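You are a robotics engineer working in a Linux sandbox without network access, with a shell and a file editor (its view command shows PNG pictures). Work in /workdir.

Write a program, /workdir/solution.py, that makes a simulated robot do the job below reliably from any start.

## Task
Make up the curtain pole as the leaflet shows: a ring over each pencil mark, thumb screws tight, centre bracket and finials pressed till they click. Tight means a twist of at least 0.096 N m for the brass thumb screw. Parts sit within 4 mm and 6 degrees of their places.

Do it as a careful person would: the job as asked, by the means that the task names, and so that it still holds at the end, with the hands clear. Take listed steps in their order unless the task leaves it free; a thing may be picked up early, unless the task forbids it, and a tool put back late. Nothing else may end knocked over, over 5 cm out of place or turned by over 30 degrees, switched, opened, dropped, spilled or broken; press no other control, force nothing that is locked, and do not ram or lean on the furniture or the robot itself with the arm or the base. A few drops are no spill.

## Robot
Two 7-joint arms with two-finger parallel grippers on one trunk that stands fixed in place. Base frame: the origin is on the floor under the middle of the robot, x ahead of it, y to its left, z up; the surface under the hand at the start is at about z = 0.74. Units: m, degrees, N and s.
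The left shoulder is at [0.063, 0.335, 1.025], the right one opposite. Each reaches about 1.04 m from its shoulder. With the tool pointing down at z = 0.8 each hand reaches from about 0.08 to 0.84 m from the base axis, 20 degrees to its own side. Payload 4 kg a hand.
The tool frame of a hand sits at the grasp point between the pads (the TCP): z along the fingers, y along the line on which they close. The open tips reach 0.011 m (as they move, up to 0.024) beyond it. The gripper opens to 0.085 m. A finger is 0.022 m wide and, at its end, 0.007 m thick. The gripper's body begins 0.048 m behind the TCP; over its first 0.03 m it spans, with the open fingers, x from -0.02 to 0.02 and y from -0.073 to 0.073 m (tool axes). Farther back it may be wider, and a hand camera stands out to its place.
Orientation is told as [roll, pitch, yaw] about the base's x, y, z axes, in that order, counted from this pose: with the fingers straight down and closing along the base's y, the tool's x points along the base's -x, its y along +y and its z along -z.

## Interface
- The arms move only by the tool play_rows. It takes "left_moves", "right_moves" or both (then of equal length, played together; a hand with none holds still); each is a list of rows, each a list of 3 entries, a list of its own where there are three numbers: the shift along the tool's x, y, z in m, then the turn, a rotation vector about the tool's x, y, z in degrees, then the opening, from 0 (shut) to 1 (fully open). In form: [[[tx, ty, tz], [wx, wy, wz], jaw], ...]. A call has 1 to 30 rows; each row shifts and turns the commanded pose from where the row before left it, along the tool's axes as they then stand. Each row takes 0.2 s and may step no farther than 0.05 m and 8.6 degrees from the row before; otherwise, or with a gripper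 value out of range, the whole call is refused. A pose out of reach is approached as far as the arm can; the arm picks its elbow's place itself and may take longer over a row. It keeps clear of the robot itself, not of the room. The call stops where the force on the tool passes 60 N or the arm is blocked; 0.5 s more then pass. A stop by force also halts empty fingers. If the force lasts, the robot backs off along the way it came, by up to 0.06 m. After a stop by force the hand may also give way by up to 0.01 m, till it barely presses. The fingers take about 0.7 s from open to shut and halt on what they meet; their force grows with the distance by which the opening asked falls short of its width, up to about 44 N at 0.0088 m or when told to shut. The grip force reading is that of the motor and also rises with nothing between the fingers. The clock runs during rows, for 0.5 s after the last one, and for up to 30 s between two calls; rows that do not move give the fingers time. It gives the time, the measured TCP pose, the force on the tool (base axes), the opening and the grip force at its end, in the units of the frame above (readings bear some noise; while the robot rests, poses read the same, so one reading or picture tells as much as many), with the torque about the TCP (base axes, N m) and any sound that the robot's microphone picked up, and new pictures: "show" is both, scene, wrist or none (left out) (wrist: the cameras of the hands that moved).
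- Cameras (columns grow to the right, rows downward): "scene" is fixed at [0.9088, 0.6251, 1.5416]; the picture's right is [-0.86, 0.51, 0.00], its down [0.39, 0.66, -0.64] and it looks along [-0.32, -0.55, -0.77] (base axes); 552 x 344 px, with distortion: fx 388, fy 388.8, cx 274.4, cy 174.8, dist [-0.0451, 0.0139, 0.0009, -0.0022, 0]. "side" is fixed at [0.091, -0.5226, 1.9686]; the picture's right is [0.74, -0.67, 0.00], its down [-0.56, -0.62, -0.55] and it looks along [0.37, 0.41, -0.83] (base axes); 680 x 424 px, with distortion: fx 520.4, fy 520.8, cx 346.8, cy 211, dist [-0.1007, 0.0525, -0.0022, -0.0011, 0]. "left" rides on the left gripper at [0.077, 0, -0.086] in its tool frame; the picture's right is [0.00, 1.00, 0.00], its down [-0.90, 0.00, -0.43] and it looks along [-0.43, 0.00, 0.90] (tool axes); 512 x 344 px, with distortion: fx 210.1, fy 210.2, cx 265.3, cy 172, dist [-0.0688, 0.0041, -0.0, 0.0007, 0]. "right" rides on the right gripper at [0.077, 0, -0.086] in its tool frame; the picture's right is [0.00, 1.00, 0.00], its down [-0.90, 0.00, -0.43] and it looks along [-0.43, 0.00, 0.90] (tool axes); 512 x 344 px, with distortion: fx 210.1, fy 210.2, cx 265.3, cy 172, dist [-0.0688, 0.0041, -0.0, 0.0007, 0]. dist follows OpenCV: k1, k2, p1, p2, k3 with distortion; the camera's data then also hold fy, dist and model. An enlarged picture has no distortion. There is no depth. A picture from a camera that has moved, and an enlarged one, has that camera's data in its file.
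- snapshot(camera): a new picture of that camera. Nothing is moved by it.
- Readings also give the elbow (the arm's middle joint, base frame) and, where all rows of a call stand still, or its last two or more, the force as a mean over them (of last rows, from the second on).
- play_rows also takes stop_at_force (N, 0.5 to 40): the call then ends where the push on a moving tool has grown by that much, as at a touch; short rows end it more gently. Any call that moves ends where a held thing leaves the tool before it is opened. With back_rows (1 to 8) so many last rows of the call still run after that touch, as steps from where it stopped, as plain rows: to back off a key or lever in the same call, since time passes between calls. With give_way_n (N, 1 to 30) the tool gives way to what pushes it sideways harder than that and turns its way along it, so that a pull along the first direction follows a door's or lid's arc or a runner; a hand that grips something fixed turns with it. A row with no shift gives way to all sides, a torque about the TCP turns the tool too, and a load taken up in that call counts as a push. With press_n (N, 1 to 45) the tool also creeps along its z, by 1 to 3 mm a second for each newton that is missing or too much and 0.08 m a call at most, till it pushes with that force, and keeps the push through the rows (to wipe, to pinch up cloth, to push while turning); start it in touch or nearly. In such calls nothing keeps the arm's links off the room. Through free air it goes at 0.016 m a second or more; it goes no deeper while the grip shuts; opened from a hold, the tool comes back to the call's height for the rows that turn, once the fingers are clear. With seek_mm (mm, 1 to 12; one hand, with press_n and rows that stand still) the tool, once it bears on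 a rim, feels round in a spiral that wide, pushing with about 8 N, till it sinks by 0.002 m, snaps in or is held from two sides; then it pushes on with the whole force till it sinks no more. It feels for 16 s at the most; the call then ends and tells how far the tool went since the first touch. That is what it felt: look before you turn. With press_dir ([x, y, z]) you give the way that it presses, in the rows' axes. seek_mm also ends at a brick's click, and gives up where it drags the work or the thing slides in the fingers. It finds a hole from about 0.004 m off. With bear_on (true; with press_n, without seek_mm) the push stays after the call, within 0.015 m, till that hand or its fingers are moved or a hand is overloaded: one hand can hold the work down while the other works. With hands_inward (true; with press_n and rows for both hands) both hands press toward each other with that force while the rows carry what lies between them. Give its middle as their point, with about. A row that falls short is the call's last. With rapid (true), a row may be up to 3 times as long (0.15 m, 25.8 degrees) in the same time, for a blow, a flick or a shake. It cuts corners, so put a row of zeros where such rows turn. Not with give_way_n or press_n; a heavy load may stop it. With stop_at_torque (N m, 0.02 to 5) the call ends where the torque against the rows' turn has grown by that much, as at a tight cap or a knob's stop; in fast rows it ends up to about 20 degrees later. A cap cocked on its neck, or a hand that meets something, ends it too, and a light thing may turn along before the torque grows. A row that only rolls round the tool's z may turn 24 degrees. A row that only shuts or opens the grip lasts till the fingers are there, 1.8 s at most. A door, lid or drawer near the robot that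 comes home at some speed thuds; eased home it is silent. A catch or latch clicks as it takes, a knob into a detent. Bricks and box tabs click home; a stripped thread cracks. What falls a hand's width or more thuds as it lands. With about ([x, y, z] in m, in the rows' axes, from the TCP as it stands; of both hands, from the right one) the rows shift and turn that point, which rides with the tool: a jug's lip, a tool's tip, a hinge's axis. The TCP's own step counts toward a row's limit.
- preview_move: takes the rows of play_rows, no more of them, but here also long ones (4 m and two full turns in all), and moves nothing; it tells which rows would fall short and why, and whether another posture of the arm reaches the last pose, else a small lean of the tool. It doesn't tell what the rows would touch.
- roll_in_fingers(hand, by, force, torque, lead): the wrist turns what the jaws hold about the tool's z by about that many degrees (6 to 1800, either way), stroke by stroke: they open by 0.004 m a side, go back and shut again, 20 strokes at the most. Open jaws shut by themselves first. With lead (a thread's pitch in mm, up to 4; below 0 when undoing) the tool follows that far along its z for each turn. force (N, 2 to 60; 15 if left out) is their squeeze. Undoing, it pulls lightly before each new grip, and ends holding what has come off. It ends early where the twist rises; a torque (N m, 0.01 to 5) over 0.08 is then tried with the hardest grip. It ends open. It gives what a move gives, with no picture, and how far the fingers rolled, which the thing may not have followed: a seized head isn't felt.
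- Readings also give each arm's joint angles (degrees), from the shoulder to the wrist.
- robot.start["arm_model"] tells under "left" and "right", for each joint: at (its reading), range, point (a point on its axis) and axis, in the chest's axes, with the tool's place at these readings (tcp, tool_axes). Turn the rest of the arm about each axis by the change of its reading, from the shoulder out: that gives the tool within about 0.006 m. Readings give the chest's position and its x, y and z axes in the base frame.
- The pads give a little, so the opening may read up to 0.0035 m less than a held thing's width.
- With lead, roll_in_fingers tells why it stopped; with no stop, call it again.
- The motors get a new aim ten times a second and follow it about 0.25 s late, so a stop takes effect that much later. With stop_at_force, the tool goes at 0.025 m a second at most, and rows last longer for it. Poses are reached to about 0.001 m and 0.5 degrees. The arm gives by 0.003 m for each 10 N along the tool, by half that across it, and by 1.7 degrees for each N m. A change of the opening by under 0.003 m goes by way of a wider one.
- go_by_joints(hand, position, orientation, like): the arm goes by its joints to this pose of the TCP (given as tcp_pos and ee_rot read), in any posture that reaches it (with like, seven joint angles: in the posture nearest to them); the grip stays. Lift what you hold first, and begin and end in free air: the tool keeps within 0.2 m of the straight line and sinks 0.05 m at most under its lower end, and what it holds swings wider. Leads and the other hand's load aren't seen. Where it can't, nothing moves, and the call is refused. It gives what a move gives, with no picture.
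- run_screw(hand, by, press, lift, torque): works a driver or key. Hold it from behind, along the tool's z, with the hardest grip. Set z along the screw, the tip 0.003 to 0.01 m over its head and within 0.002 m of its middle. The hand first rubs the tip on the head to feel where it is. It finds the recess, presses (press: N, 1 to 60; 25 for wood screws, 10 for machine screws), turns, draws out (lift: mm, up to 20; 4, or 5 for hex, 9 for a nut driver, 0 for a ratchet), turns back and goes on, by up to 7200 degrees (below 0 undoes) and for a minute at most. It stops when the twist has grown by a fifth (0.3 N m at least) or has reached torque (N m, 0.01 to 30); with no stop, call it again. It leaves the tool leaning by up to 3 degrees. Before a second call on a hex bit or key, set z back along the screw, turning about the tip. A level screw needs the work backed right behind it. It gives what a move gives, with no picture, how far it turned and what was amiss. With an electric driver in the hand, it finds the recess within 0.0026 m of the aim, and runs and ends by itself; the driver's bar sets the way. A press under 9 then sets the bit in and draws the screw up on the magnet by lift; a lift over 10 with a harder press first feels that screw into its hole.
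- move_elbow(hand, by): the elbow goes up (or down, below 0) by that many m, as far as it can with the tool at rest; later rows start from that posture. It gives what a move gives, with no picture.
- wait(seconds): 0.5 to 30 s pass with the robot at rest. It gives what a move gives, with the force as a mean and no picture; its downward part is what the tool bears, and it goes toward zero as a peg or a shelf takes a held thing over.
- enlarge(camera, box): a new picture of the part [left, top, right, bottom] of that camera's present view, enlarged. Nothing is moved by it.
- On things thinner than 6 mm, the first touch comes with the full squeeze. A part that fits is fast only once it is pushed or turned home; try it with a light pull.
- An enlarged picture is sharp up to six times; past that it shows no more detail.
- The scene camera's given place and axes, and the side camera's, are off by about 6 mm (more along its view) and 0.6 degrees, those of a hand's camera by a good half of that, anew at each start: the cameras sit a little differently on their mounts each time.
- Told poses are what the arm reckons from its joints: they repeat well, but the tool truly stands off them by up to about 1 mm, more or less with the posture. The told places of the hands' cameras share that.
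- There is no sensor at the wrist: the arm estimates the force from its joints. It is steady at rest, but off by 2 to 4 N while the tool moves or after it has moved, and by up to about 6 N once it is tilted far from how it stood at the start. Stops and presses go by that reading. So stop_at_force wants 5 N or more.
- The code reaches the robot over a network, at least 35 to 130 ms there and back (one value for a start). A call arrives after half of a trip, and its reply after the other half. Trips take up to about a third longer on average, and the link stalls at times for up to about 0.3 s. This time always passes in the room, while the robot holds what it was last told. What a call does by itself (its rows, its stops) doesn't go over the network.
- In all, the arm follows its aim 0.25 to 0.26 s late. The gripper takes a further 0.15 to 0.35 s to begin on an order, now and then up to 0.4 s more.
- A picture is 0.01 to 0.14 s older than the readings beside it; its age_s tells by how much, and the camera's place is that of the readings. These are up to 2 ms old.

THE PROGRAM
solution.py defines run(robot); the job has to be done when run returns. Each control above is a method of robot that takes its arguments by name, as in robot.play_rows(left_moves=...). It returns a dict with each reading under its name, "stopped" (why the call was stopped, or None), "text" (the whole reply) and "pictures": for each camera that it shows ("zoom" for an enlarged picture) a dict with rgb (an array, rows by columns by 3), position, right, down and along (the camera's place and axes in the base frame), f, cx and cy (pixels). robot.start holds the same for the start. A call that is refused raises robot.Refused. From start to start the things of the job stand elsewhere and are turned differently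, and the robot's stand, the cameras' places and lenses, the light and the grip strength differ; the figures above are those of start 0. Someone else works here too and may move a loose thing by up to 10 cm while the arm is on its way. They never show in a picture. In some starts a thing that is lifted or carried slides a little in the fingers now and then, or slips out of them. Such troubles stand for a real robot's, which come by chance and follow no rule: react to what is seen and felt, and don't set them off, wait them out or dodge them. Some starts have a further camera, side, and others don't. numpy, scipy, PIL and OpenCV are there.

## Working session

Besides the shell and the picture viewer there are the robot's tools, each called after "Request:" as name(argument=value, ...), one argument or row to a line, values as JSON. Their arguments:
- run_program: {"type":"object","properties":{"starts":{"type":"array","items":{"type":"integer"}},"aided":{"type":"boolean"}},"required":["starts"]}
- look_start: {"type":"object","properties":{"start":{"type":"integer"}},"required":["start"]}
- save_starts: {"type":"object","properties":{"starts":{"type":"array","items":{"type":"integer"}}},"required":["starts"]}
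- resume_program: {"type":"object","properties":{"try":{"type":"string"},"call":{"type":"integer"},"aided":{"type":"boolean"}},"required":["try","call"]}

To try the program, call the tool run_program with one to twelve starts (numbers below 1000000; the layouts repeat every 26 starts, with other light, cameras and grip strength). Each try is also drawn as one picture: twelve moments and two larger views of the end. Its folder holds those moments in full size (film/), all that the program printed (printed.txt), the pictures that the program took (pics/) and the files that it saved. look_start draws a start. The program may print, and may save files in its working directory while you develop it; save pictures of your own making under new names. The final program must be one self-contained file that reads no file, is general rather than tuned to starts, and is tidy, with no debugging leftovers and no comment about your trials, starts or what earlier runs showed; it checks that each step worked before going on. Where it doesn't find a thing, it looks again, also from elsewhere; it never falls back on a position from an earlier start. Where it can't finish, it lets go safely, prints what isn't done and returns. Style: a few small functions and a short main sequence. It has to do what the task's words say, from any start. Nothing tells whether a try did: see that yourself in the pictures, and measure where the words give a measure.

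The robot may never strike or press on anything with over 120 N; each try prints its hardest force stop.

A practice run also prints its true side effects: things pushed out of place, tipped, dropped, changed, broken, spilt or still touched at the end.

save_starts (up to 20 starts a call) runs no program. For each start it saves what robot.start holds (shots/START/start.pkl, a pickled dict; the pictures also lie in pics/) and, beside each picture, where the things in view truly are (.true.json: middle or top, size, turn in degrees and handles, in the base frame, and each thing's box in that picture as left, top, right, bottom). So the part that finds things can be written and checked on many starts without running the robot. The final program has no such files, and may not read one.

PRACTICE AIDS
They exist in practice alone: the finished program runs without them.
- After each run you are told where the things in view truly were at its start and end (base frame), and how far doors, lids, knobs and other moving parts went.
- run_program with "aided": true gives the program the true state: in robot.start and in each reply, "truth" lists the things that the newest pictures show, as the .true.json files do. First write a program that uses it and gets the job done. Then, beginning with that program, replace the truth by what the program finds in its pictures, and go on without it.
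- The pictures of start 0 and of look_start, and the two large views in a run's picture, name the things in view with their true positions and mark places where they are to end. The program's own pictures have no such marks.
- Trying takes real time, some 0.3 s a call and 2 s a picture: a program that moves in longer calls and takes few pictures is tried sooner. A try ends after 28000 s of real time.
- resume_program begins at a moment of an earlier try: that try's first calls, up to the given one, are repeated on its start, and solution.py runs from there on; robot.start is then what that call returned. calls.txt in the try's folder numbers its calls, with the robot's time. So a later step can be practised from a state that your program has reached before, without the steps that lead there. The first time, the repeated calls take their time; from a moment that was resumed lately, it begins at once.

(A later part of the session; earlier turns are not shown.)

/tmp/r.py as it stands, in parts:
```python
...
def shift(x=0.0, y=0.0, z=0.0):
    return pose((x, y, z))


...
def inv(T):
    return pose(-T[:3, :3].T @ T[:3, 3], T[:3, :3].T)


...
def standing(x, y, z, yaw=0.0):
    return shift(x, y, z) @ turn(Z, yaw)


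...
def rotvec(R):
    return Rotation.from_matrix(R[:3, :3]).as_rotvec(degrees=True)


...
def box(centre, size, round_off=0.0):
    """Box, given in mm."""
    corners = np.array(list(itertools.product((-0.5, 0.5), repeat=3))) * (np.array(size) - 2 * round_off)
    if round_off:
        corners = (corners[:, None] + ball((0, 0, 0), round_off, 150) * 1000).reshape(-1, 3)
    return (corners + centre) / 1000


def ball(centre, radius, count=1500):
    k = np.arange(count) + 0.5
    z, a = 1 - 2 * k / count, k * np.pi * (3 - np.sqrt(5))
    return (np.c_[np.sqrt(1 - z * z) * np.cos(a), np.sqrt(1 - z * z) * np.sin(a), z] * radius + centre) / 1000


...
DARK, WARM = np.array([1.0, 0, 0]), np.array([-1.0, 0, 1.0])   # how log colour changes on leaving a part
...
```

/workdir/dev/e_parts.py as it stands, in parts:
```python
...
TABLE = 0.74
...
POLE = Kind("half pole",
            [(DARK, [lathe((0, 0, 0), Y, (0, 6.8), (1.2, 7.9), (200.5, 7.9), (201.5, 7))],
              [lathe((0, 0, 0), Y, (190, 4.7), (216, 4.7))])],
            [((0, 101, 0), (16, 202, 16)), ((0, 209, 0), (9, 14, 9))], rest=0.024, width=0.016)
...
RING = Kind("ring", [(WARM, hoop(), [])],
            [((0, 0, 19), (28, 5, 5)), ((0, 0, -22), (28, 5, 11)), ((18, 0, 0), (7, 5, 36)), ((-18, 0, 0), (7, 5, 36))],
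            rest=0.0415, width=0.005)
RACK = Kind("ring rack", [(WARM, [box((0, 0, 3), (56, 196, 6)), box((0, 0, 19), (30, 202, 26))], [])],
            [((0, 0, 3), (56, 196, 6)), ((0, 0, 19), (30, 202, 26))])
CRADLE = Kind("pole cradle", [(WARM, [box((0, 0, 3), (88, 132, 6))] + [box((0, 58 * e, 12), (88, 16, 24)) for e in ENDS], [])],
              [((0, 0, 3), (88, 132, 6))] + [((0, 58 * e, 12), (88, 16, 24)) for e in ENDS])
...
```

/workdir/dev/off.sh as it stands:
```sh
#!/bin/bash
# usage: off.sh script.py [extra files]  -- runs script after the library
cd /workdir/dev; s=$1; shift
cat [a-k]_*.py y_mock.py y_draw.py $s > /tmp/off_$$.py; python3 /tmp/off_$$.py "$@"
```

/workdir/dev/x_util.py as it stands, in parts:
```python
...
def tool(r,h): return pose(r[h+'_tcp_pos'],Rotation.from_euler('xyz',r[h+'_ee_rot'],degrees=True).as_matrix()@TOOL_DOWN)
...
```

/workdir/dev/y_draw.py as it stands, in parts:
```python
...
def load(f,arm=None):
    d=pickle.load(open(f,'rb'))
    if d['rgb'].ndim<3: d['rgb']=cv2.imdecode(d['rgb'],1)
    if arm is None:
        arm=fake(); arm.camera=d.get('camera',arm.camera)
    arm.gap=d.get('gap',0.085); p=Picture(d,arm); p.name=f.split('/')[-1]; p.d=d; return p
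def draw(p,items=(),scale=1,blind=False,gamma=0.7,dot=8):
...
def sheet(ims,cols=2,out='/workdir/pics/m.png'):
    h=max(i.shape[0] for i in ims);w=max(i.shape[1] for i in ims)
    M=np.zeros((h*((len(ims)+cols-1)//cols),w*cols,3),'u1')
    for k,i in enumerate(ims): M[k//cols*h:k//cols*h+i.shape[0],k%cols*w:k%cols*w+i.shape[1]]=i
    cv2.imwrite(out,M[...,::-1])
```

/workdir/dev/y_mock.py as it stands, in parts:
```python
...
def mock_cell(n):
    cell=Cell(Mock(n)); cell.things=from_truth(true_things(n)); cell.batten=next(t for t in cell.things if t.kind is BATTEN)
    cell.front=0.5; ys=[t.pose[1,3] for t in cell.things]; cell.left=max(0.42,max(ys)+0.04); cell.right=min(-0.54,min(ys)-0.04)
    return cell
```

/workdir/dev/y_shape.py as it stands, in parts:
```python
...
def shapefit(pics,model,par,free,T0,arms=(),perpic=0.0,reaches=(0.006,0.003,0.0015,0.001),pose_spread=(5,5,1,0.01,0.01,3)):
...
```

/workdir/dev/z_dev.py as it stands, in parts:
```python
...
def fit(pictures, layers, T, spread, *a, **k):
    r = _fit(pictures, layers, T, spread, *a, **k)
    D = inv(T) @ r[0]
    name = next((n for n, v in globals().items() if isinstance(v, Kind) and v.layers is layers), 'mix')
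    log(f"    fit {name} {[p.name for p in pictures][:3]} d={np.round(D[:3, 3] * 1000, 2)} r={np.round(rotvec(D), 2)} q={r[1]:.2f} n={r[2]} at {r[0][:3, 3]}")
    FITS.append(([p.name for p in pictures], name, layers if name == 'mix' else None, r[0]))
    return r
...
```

```bash
cd /workdir; ls runs/009_start0/*.pkl runs/006_start0/*.pkl | tr '\n' ' '; cat > /tmp/t2.py <<'E'
import glob
fs=sorted(glob.glob('/workdir/runs/009_start0/*.pkl'))
ims=[]
for f in fs:
    try: p=load(f)
    except Exception as e: print(f,e); continue
    ims.append(cv2.resize(draw(p),None,fx=0.55,fy=0.55,interpolation=cv2.INTER_AREA))
    cv2.putText(ims[-1],p.name,(4,30),0,0.5,(255,255,0),1)
sheet(ims,5)
print(pickle.load(open('/workdir/dev/cal_009_start0.pkl','rb')))
E
dev/off.sh /tmp/t2.py
```

```text
runs/006_start0/block_zoom.pkl runs/006_start0/cb_end_zoom.pkl runs/006_start0/cb_side_zoom.pkl runs/006_start0/cb_top_zoom.pkl runs/006_start0/eb_a_zoom.pkl runs/006_start0/eb_b_zoom.pkl runs/006_start0/fin_zoom.pkl runs/006_start0/poles_zoom.pkl runs/006_start0/rings_end_zoom.pkl runs/006_start0/rings_side_zoom.pkl runs/006_start0/rings_top_zoom.pkl runs/006_start0/screw_zoom.pkl runs/006_start0/shoe_end_zoom.pkl runs/006_start0/shoe_top_zoom.pkl runs/006_start0/ten_side_zoom.pkl runs/006_start0/ten_top_zoom.pkl runs/009_start0/Lmid.pkl runs/009_start0/Lnarrow.pkl runs/009_start0/Lopenw.pkl runs/009_start0/Lshoe0.pkl runs/009_start0/Lshut.pkl runs/009_start0/Lshutw.pkl runs/009_start0/Lten0.pkl runs/009_start0/Lten0_0.pkl runs/009_start0/Lten0_1.pkl runs/009_start0/Lten1.pkl runs/009_start0/Lten1_0.pkl runs/009_start0/Lten1_1.pkl runs/009_start0/Lten2.pkl runs/009_start0/Lten2_0.pkl runs/009_start0/Lten2_1.pkl runs/009_start0/Lten3.pkl runs/009_start0/Lten3_0.pkl runs/009_start0/Lten3_1.pkl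 runs/009_start0/Lten4.pkl runs/009_start0/Lten4_0.pkl runs/009_start0/Lten4_1.pkl runs/009_start0/Lwide.pkl runs/009_start0/Rten0.pkl runs/009_start0/Rten0_0.pkl runs/009_start0/Rten0_1.pkl runs/009_start0/Rten1.pkl runs/009_start0/Rten1_0.pkl runs/009_start0/Rten1_1.pkl runs/009_start0/Rten2.pkl runs/009_start0/Rten2_0.pkl runs/009_start0/Rten2_1.pkl runs/009_start0/Rten3.pkl runs/009_start0/Rten3_0.pkl runs/009_start0/Rten3_1.pkl runs/009_start0/Rten4.pkl runs/009_start0/Rten4_0.pkl runs/009_start0/Rten4_1.pkl runs/009_start0/cb0.pkl runs/009_start0/cb1.pkl runs/009_start0/eb0.pkl runs/009_start0/eb1.pkl runs/009_start0/fin0.pkl runs/009_start0/pole0.pkl runs/009_start0/pole1.pkl runs/009_start0/ring0.pkl runs/009_start0/ring1.pkl runs/009_start0/screw0.pkl (array([[-0.0053, -0.9026, -0.4305,  0.0784],
       [ 1.    , -0.0032, -0.0055, -0.0017],
       [ 0.0036, -0.4305,  0.9026, -0.0829],
       [ 0.    ,  0.    ,  0.    ,  1.    ]]), array([[-0.0043, -0.9037, -0.4282,  0.0772],
       [ 1.    , -0.0015, -0.0068,  0.0007],
       [ 0.0056, -0.4282,  0.9037, -0.0903],
       [ 0.    ,  0.    ,  0.    ,  1.    ]]), array([[ 0.9999,  0.0115, -0.    ,  0.782 ],
       [-0.0115,  0.9999, -0.0004,  0.0876],
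       [ 0.    ,  0.0004,  1.    ,  0.74  ],
       [ 0.    ,  0.    ,  0.    ,  1.    ]]))
```

View /workdir/pics/m.png

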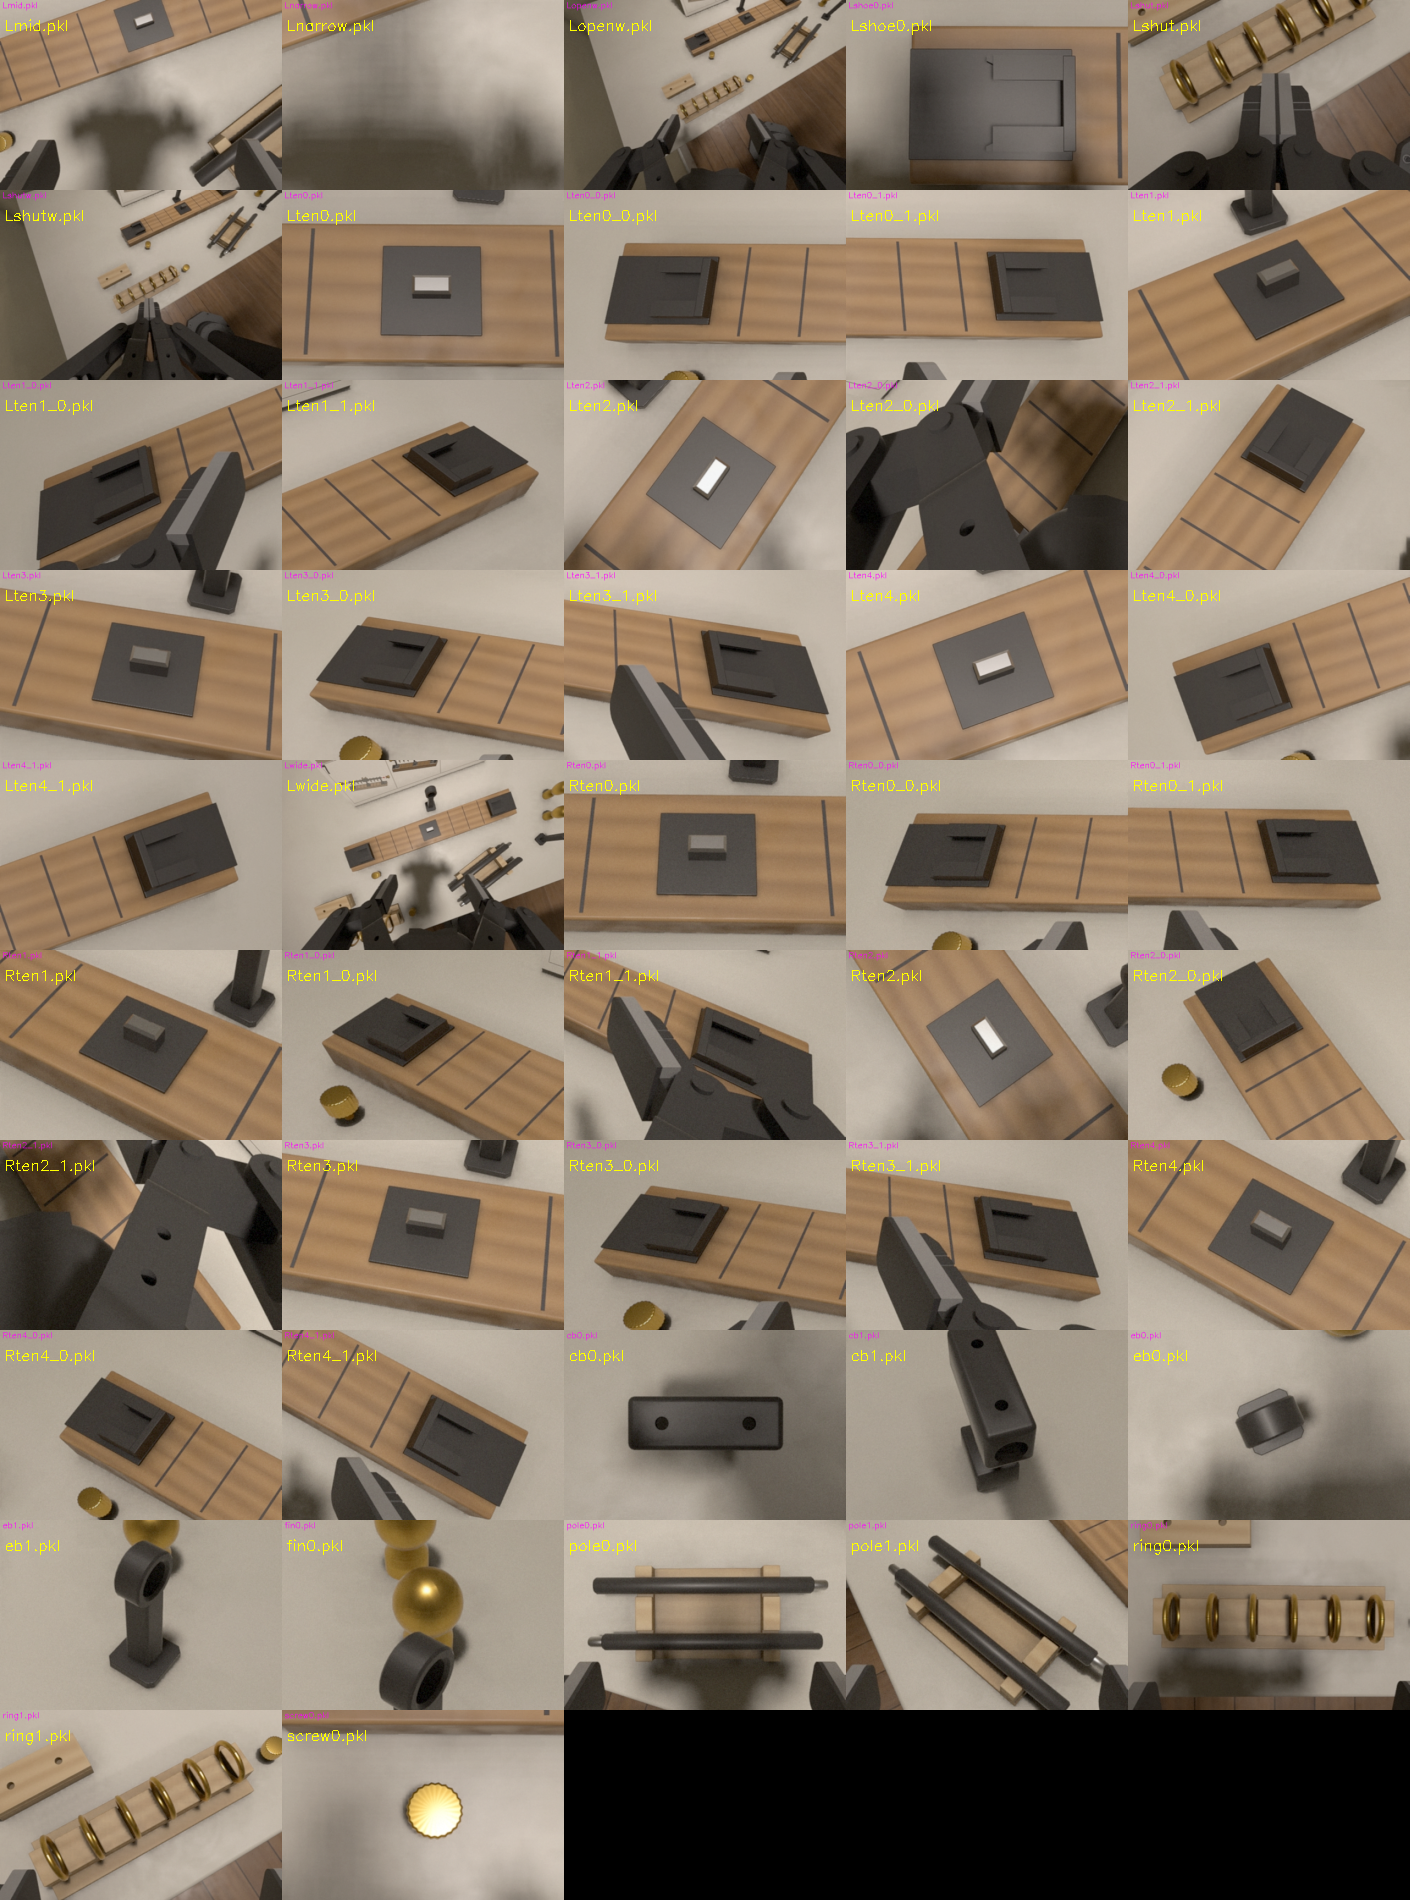

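```bash
cd /workdir; cat > /tmp/t3.py <<'E'
CL,CR,TB=pickle.load(open('/workdir/dev/cal_009_start0.pkl','rb'))
def L(n,run='009_start0'):
    p=load(f'/workdir/runs/{run}/{n}.pkl')
    q=p.tool[:3,3]; side=p.d.get('side') or p.d.get('hand')
    p.arm.camera={'left':CL,'right':CR}[side] if side else CL
    return p
print([ (k) for k in L('ring0').d if k!='rgb'])
c=mock_cell(0)
def near(kind,i=0): return [t for t in c.things if t.kind is kind][i].pose
ims=[]
for names,kind,i,sp in [(['ring0','ring1'],RING,2,(5,5,3,3,3,5)),(['pole0','pole1'],POLE,0,(5,5,1,.5,0,5))]:
    ps=[L(n) for n in names]; print([p.d.get('side') for p in ps])
    t=time.time(); T,q,n=fit(ps,kind.layers,near(kind,i),sp,0.008); print(T[:3,3],rotvec(T),q,n,time.time()-t)
    hold=RACK if kind is RING else CRADLE
    ims+=[draw(p,[(kind.layers,T),(hold.layers,near(hold))],1.4) for p in ps]
for n in ('rings_end_zoom','rings_side_zoom'):
    p=L(n,'006_start0'); ims.append(draw(p,[(RACK.layers,near(RACK)),(RING.layers,near(RING,0))],1.4))
sheet(ims,2)
E
dev/off.sh /tmp/t3.py
```

```text
['position', 'right', 'down', 'along', 'f', 'cx', 'cy', 'age_s', 'side', 'T', 'q', 'gap']
['left', 'left']
[0.5843 0.3764 0.7801] [-0.9208  0.0815 -1.9552] 0.695067264573991 223 0.05502939224243164
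['right', 'right']
[ 0.6186 -0.1234  0.7633] [-0.1454 -0.023  17.954 ] 0.7890818858560794 403 0.02683234214782715
```

View /workdir/pics/m.png

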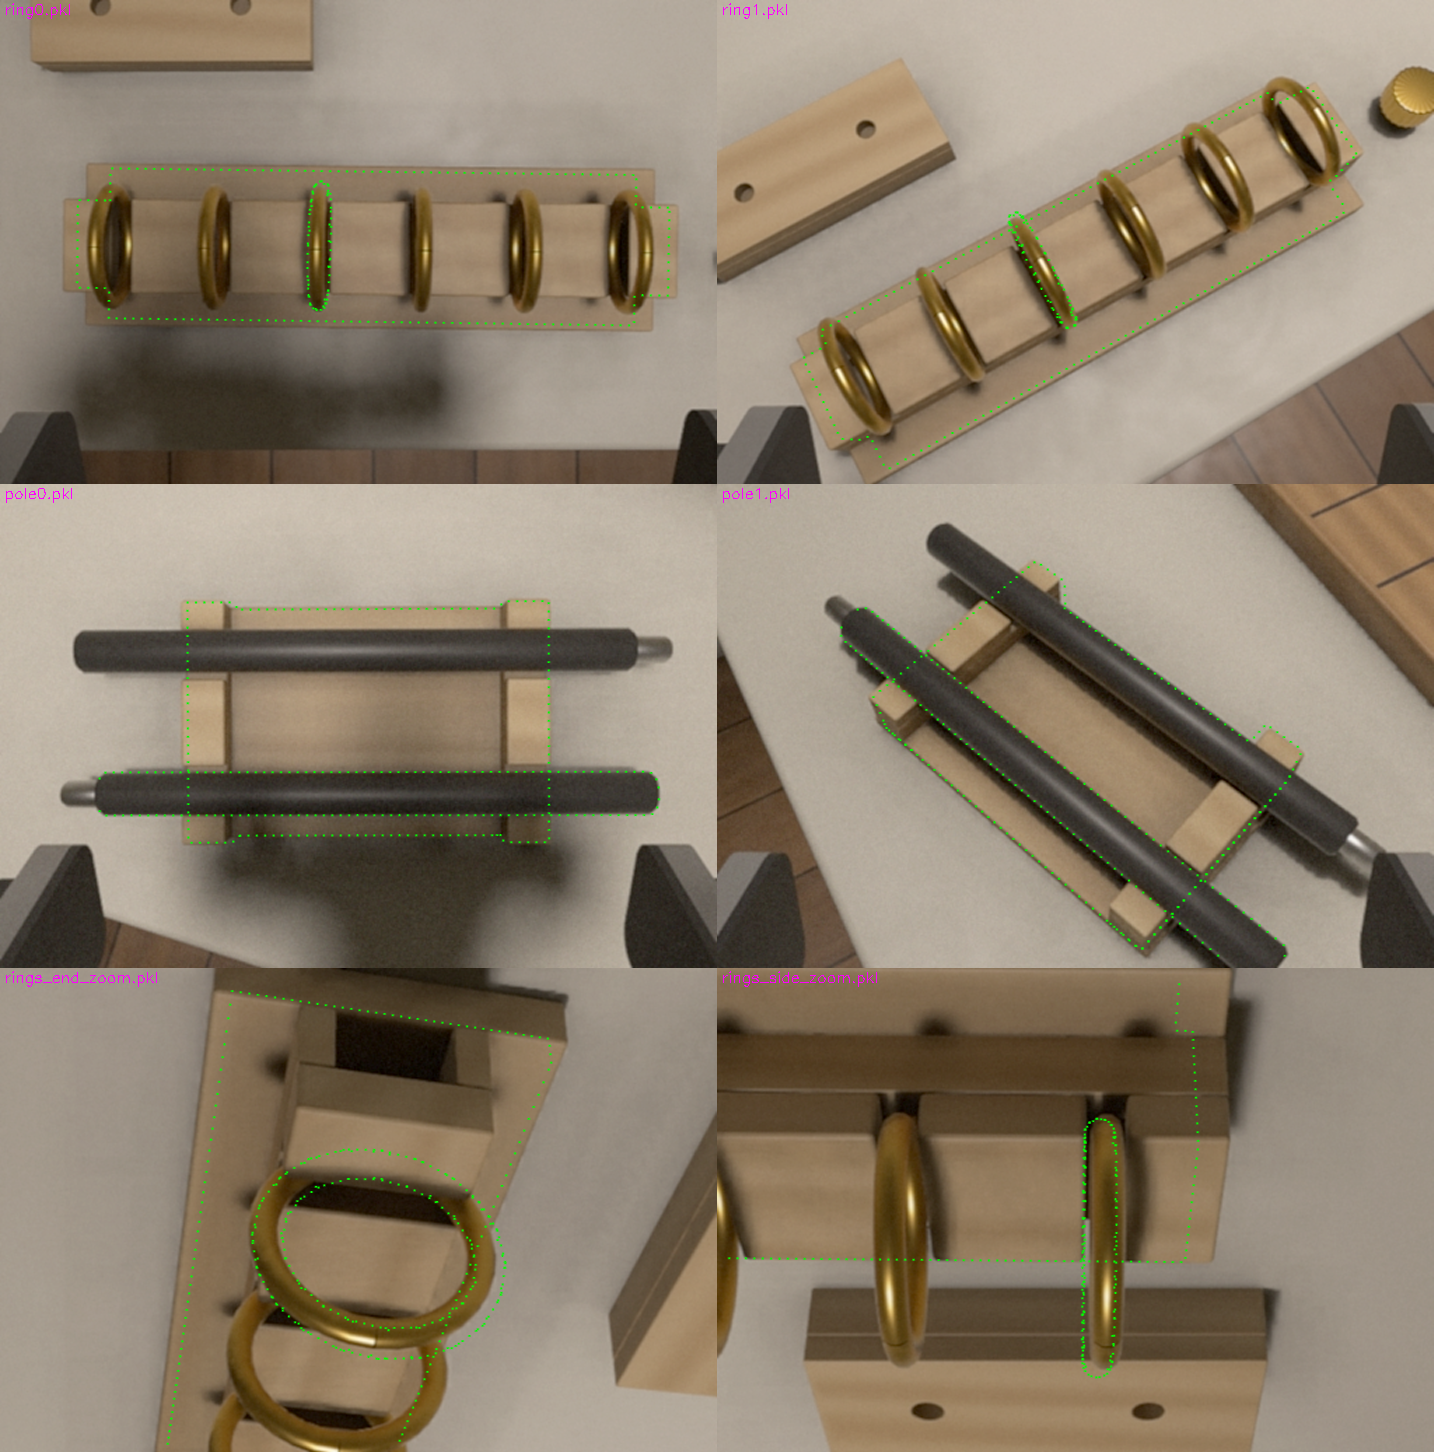

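```bash
cd /workdir; cat dev/y_shape.py > /tmp/t3.py; cat >> /tmp/t3.py <<'E'

CL,CR,TB=pickle.load(open('/workdir/dev/cal_009_start0.pkl','rb'))
def L(n,run='009_start0'):
    p=load(f'/workdir/runs/{run}/{n}.pkl')
    side=p.d.get('side') or p.d.get('hand')
    p.arm.camera={'left':CL,'right':CR}[side] if side else CL
    return p
c=mock_cell(0)
def near(kind,i=0): return [t for t in c.things if t.kind is kind][i].pose
ps=[L('ring0'),L('ring1'),L('rings_end_zoom','006_start0'),L('rings_side_zoom','006_start0'),L('rings_top_zoom','006_start0')]
def rack(bw,bl,bh,tw,tl,th): return [(WARM,[box((0,0,bh/2),(bw,bl,bh)),box((0,0,th-4),(tw,tl,8))],[box((0,y,40),(46,8,46)) for y in (-85,-51,-17,17,51,85)])]
lay,T,_=shapefit(ps,rack,dict(bw=60,bl=212,bh=8,tw=32,tl=208,th=32),['bw','bl','bh','tw','tl','th'],near(RACK),pose_spread=(5,5,.1,.01,.01,3))
ims=[draw(p,[(lay,T)]) for p in ps]
def ring(R,w):
    a = np.linspace(-1.9, 1.9, 17)
    beads = [ball(R * np.array([np.sin(t), 0, np.cos(t)]), w, 60) for t in a]
    return [(WARM,[np.vstack(pair) for pair in zip(beads, beads[1:])],[])]
lay,T2,_=shapefit(ps,ring,dict(R=19,w=2.5),['R','w'],near(RING,0)@shift(z=-0.002),pose_spread=(5,5,3,3,.01,3))
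print(inv(T)@T2)
ims+=[draw(p,[(lay,T2)]) for p in ps[2:]]
ps=[L('ring0'),L('ring1'),L('rings_side_zoom','006_start0'),L('block_zoom','006_start0')]
p=ps[1]; 
def hit(p,uv,z):
    C=inv(p.view); d=C[:3,:3]@np.r_[(np.array(uv)-p.centre)/p.f,1]; return C[:3,3]+d*(z-C[2,3])/d[2]
a,b=hit(p,((865-717)/1.4,129/1.4),0.758),hit(p,((744-717)/1.4,192/1.4),0.758); print(a,b)
def block(w,l,h): return [(WARM,[box((0,0,h/2),(w,l,h))],[])]
lay,T,_=shapefit(ps,block,dict(w=40,l=104,h=18),['w','l','h'],standing(*((a+b)/2)[:2],TABLE,0),pose_spread=(5,5,.1,.01,.01,3))
ims+=[draw(p,[(lay,T)]) for p in ps[3:]]
sheet(ims,3)
E
dev/off.sh /tmp/t3.py
```

```text
{'bw': 61.37, 'bl': 212.03, 'bh': 5.04, 'tw': 32.17, 'tl': 210.39, 'th': 31.62} 
 pose [0.5833 0.3601 0.74  ] -0.87 mount [] med|r| 0.175 441
{'R': 18.4, 'w': 2.39} 
 pose [0.5837 0.4455 0.7811] 0.23 mount [] med|r| 0.199 394
[[ 0.9998 -0.0192  0.0002 -0.0009]
 [ 0.0192  0.9995 -0.0238  0.0854]
 [ 0.0003  0.0238  0.9997  0.0411]
 [ 0.      0.      0.      1.    ]]
[0.6704 0.4059 0.758 ] [0.6705 0.4558 0.758 ]
{'w': 40.7, 'l': 101.18, 'h': 18.05} 
 pose [0.6704 0.4314 0.7398] -0.07 mount [] med|r| 0.119 277
```

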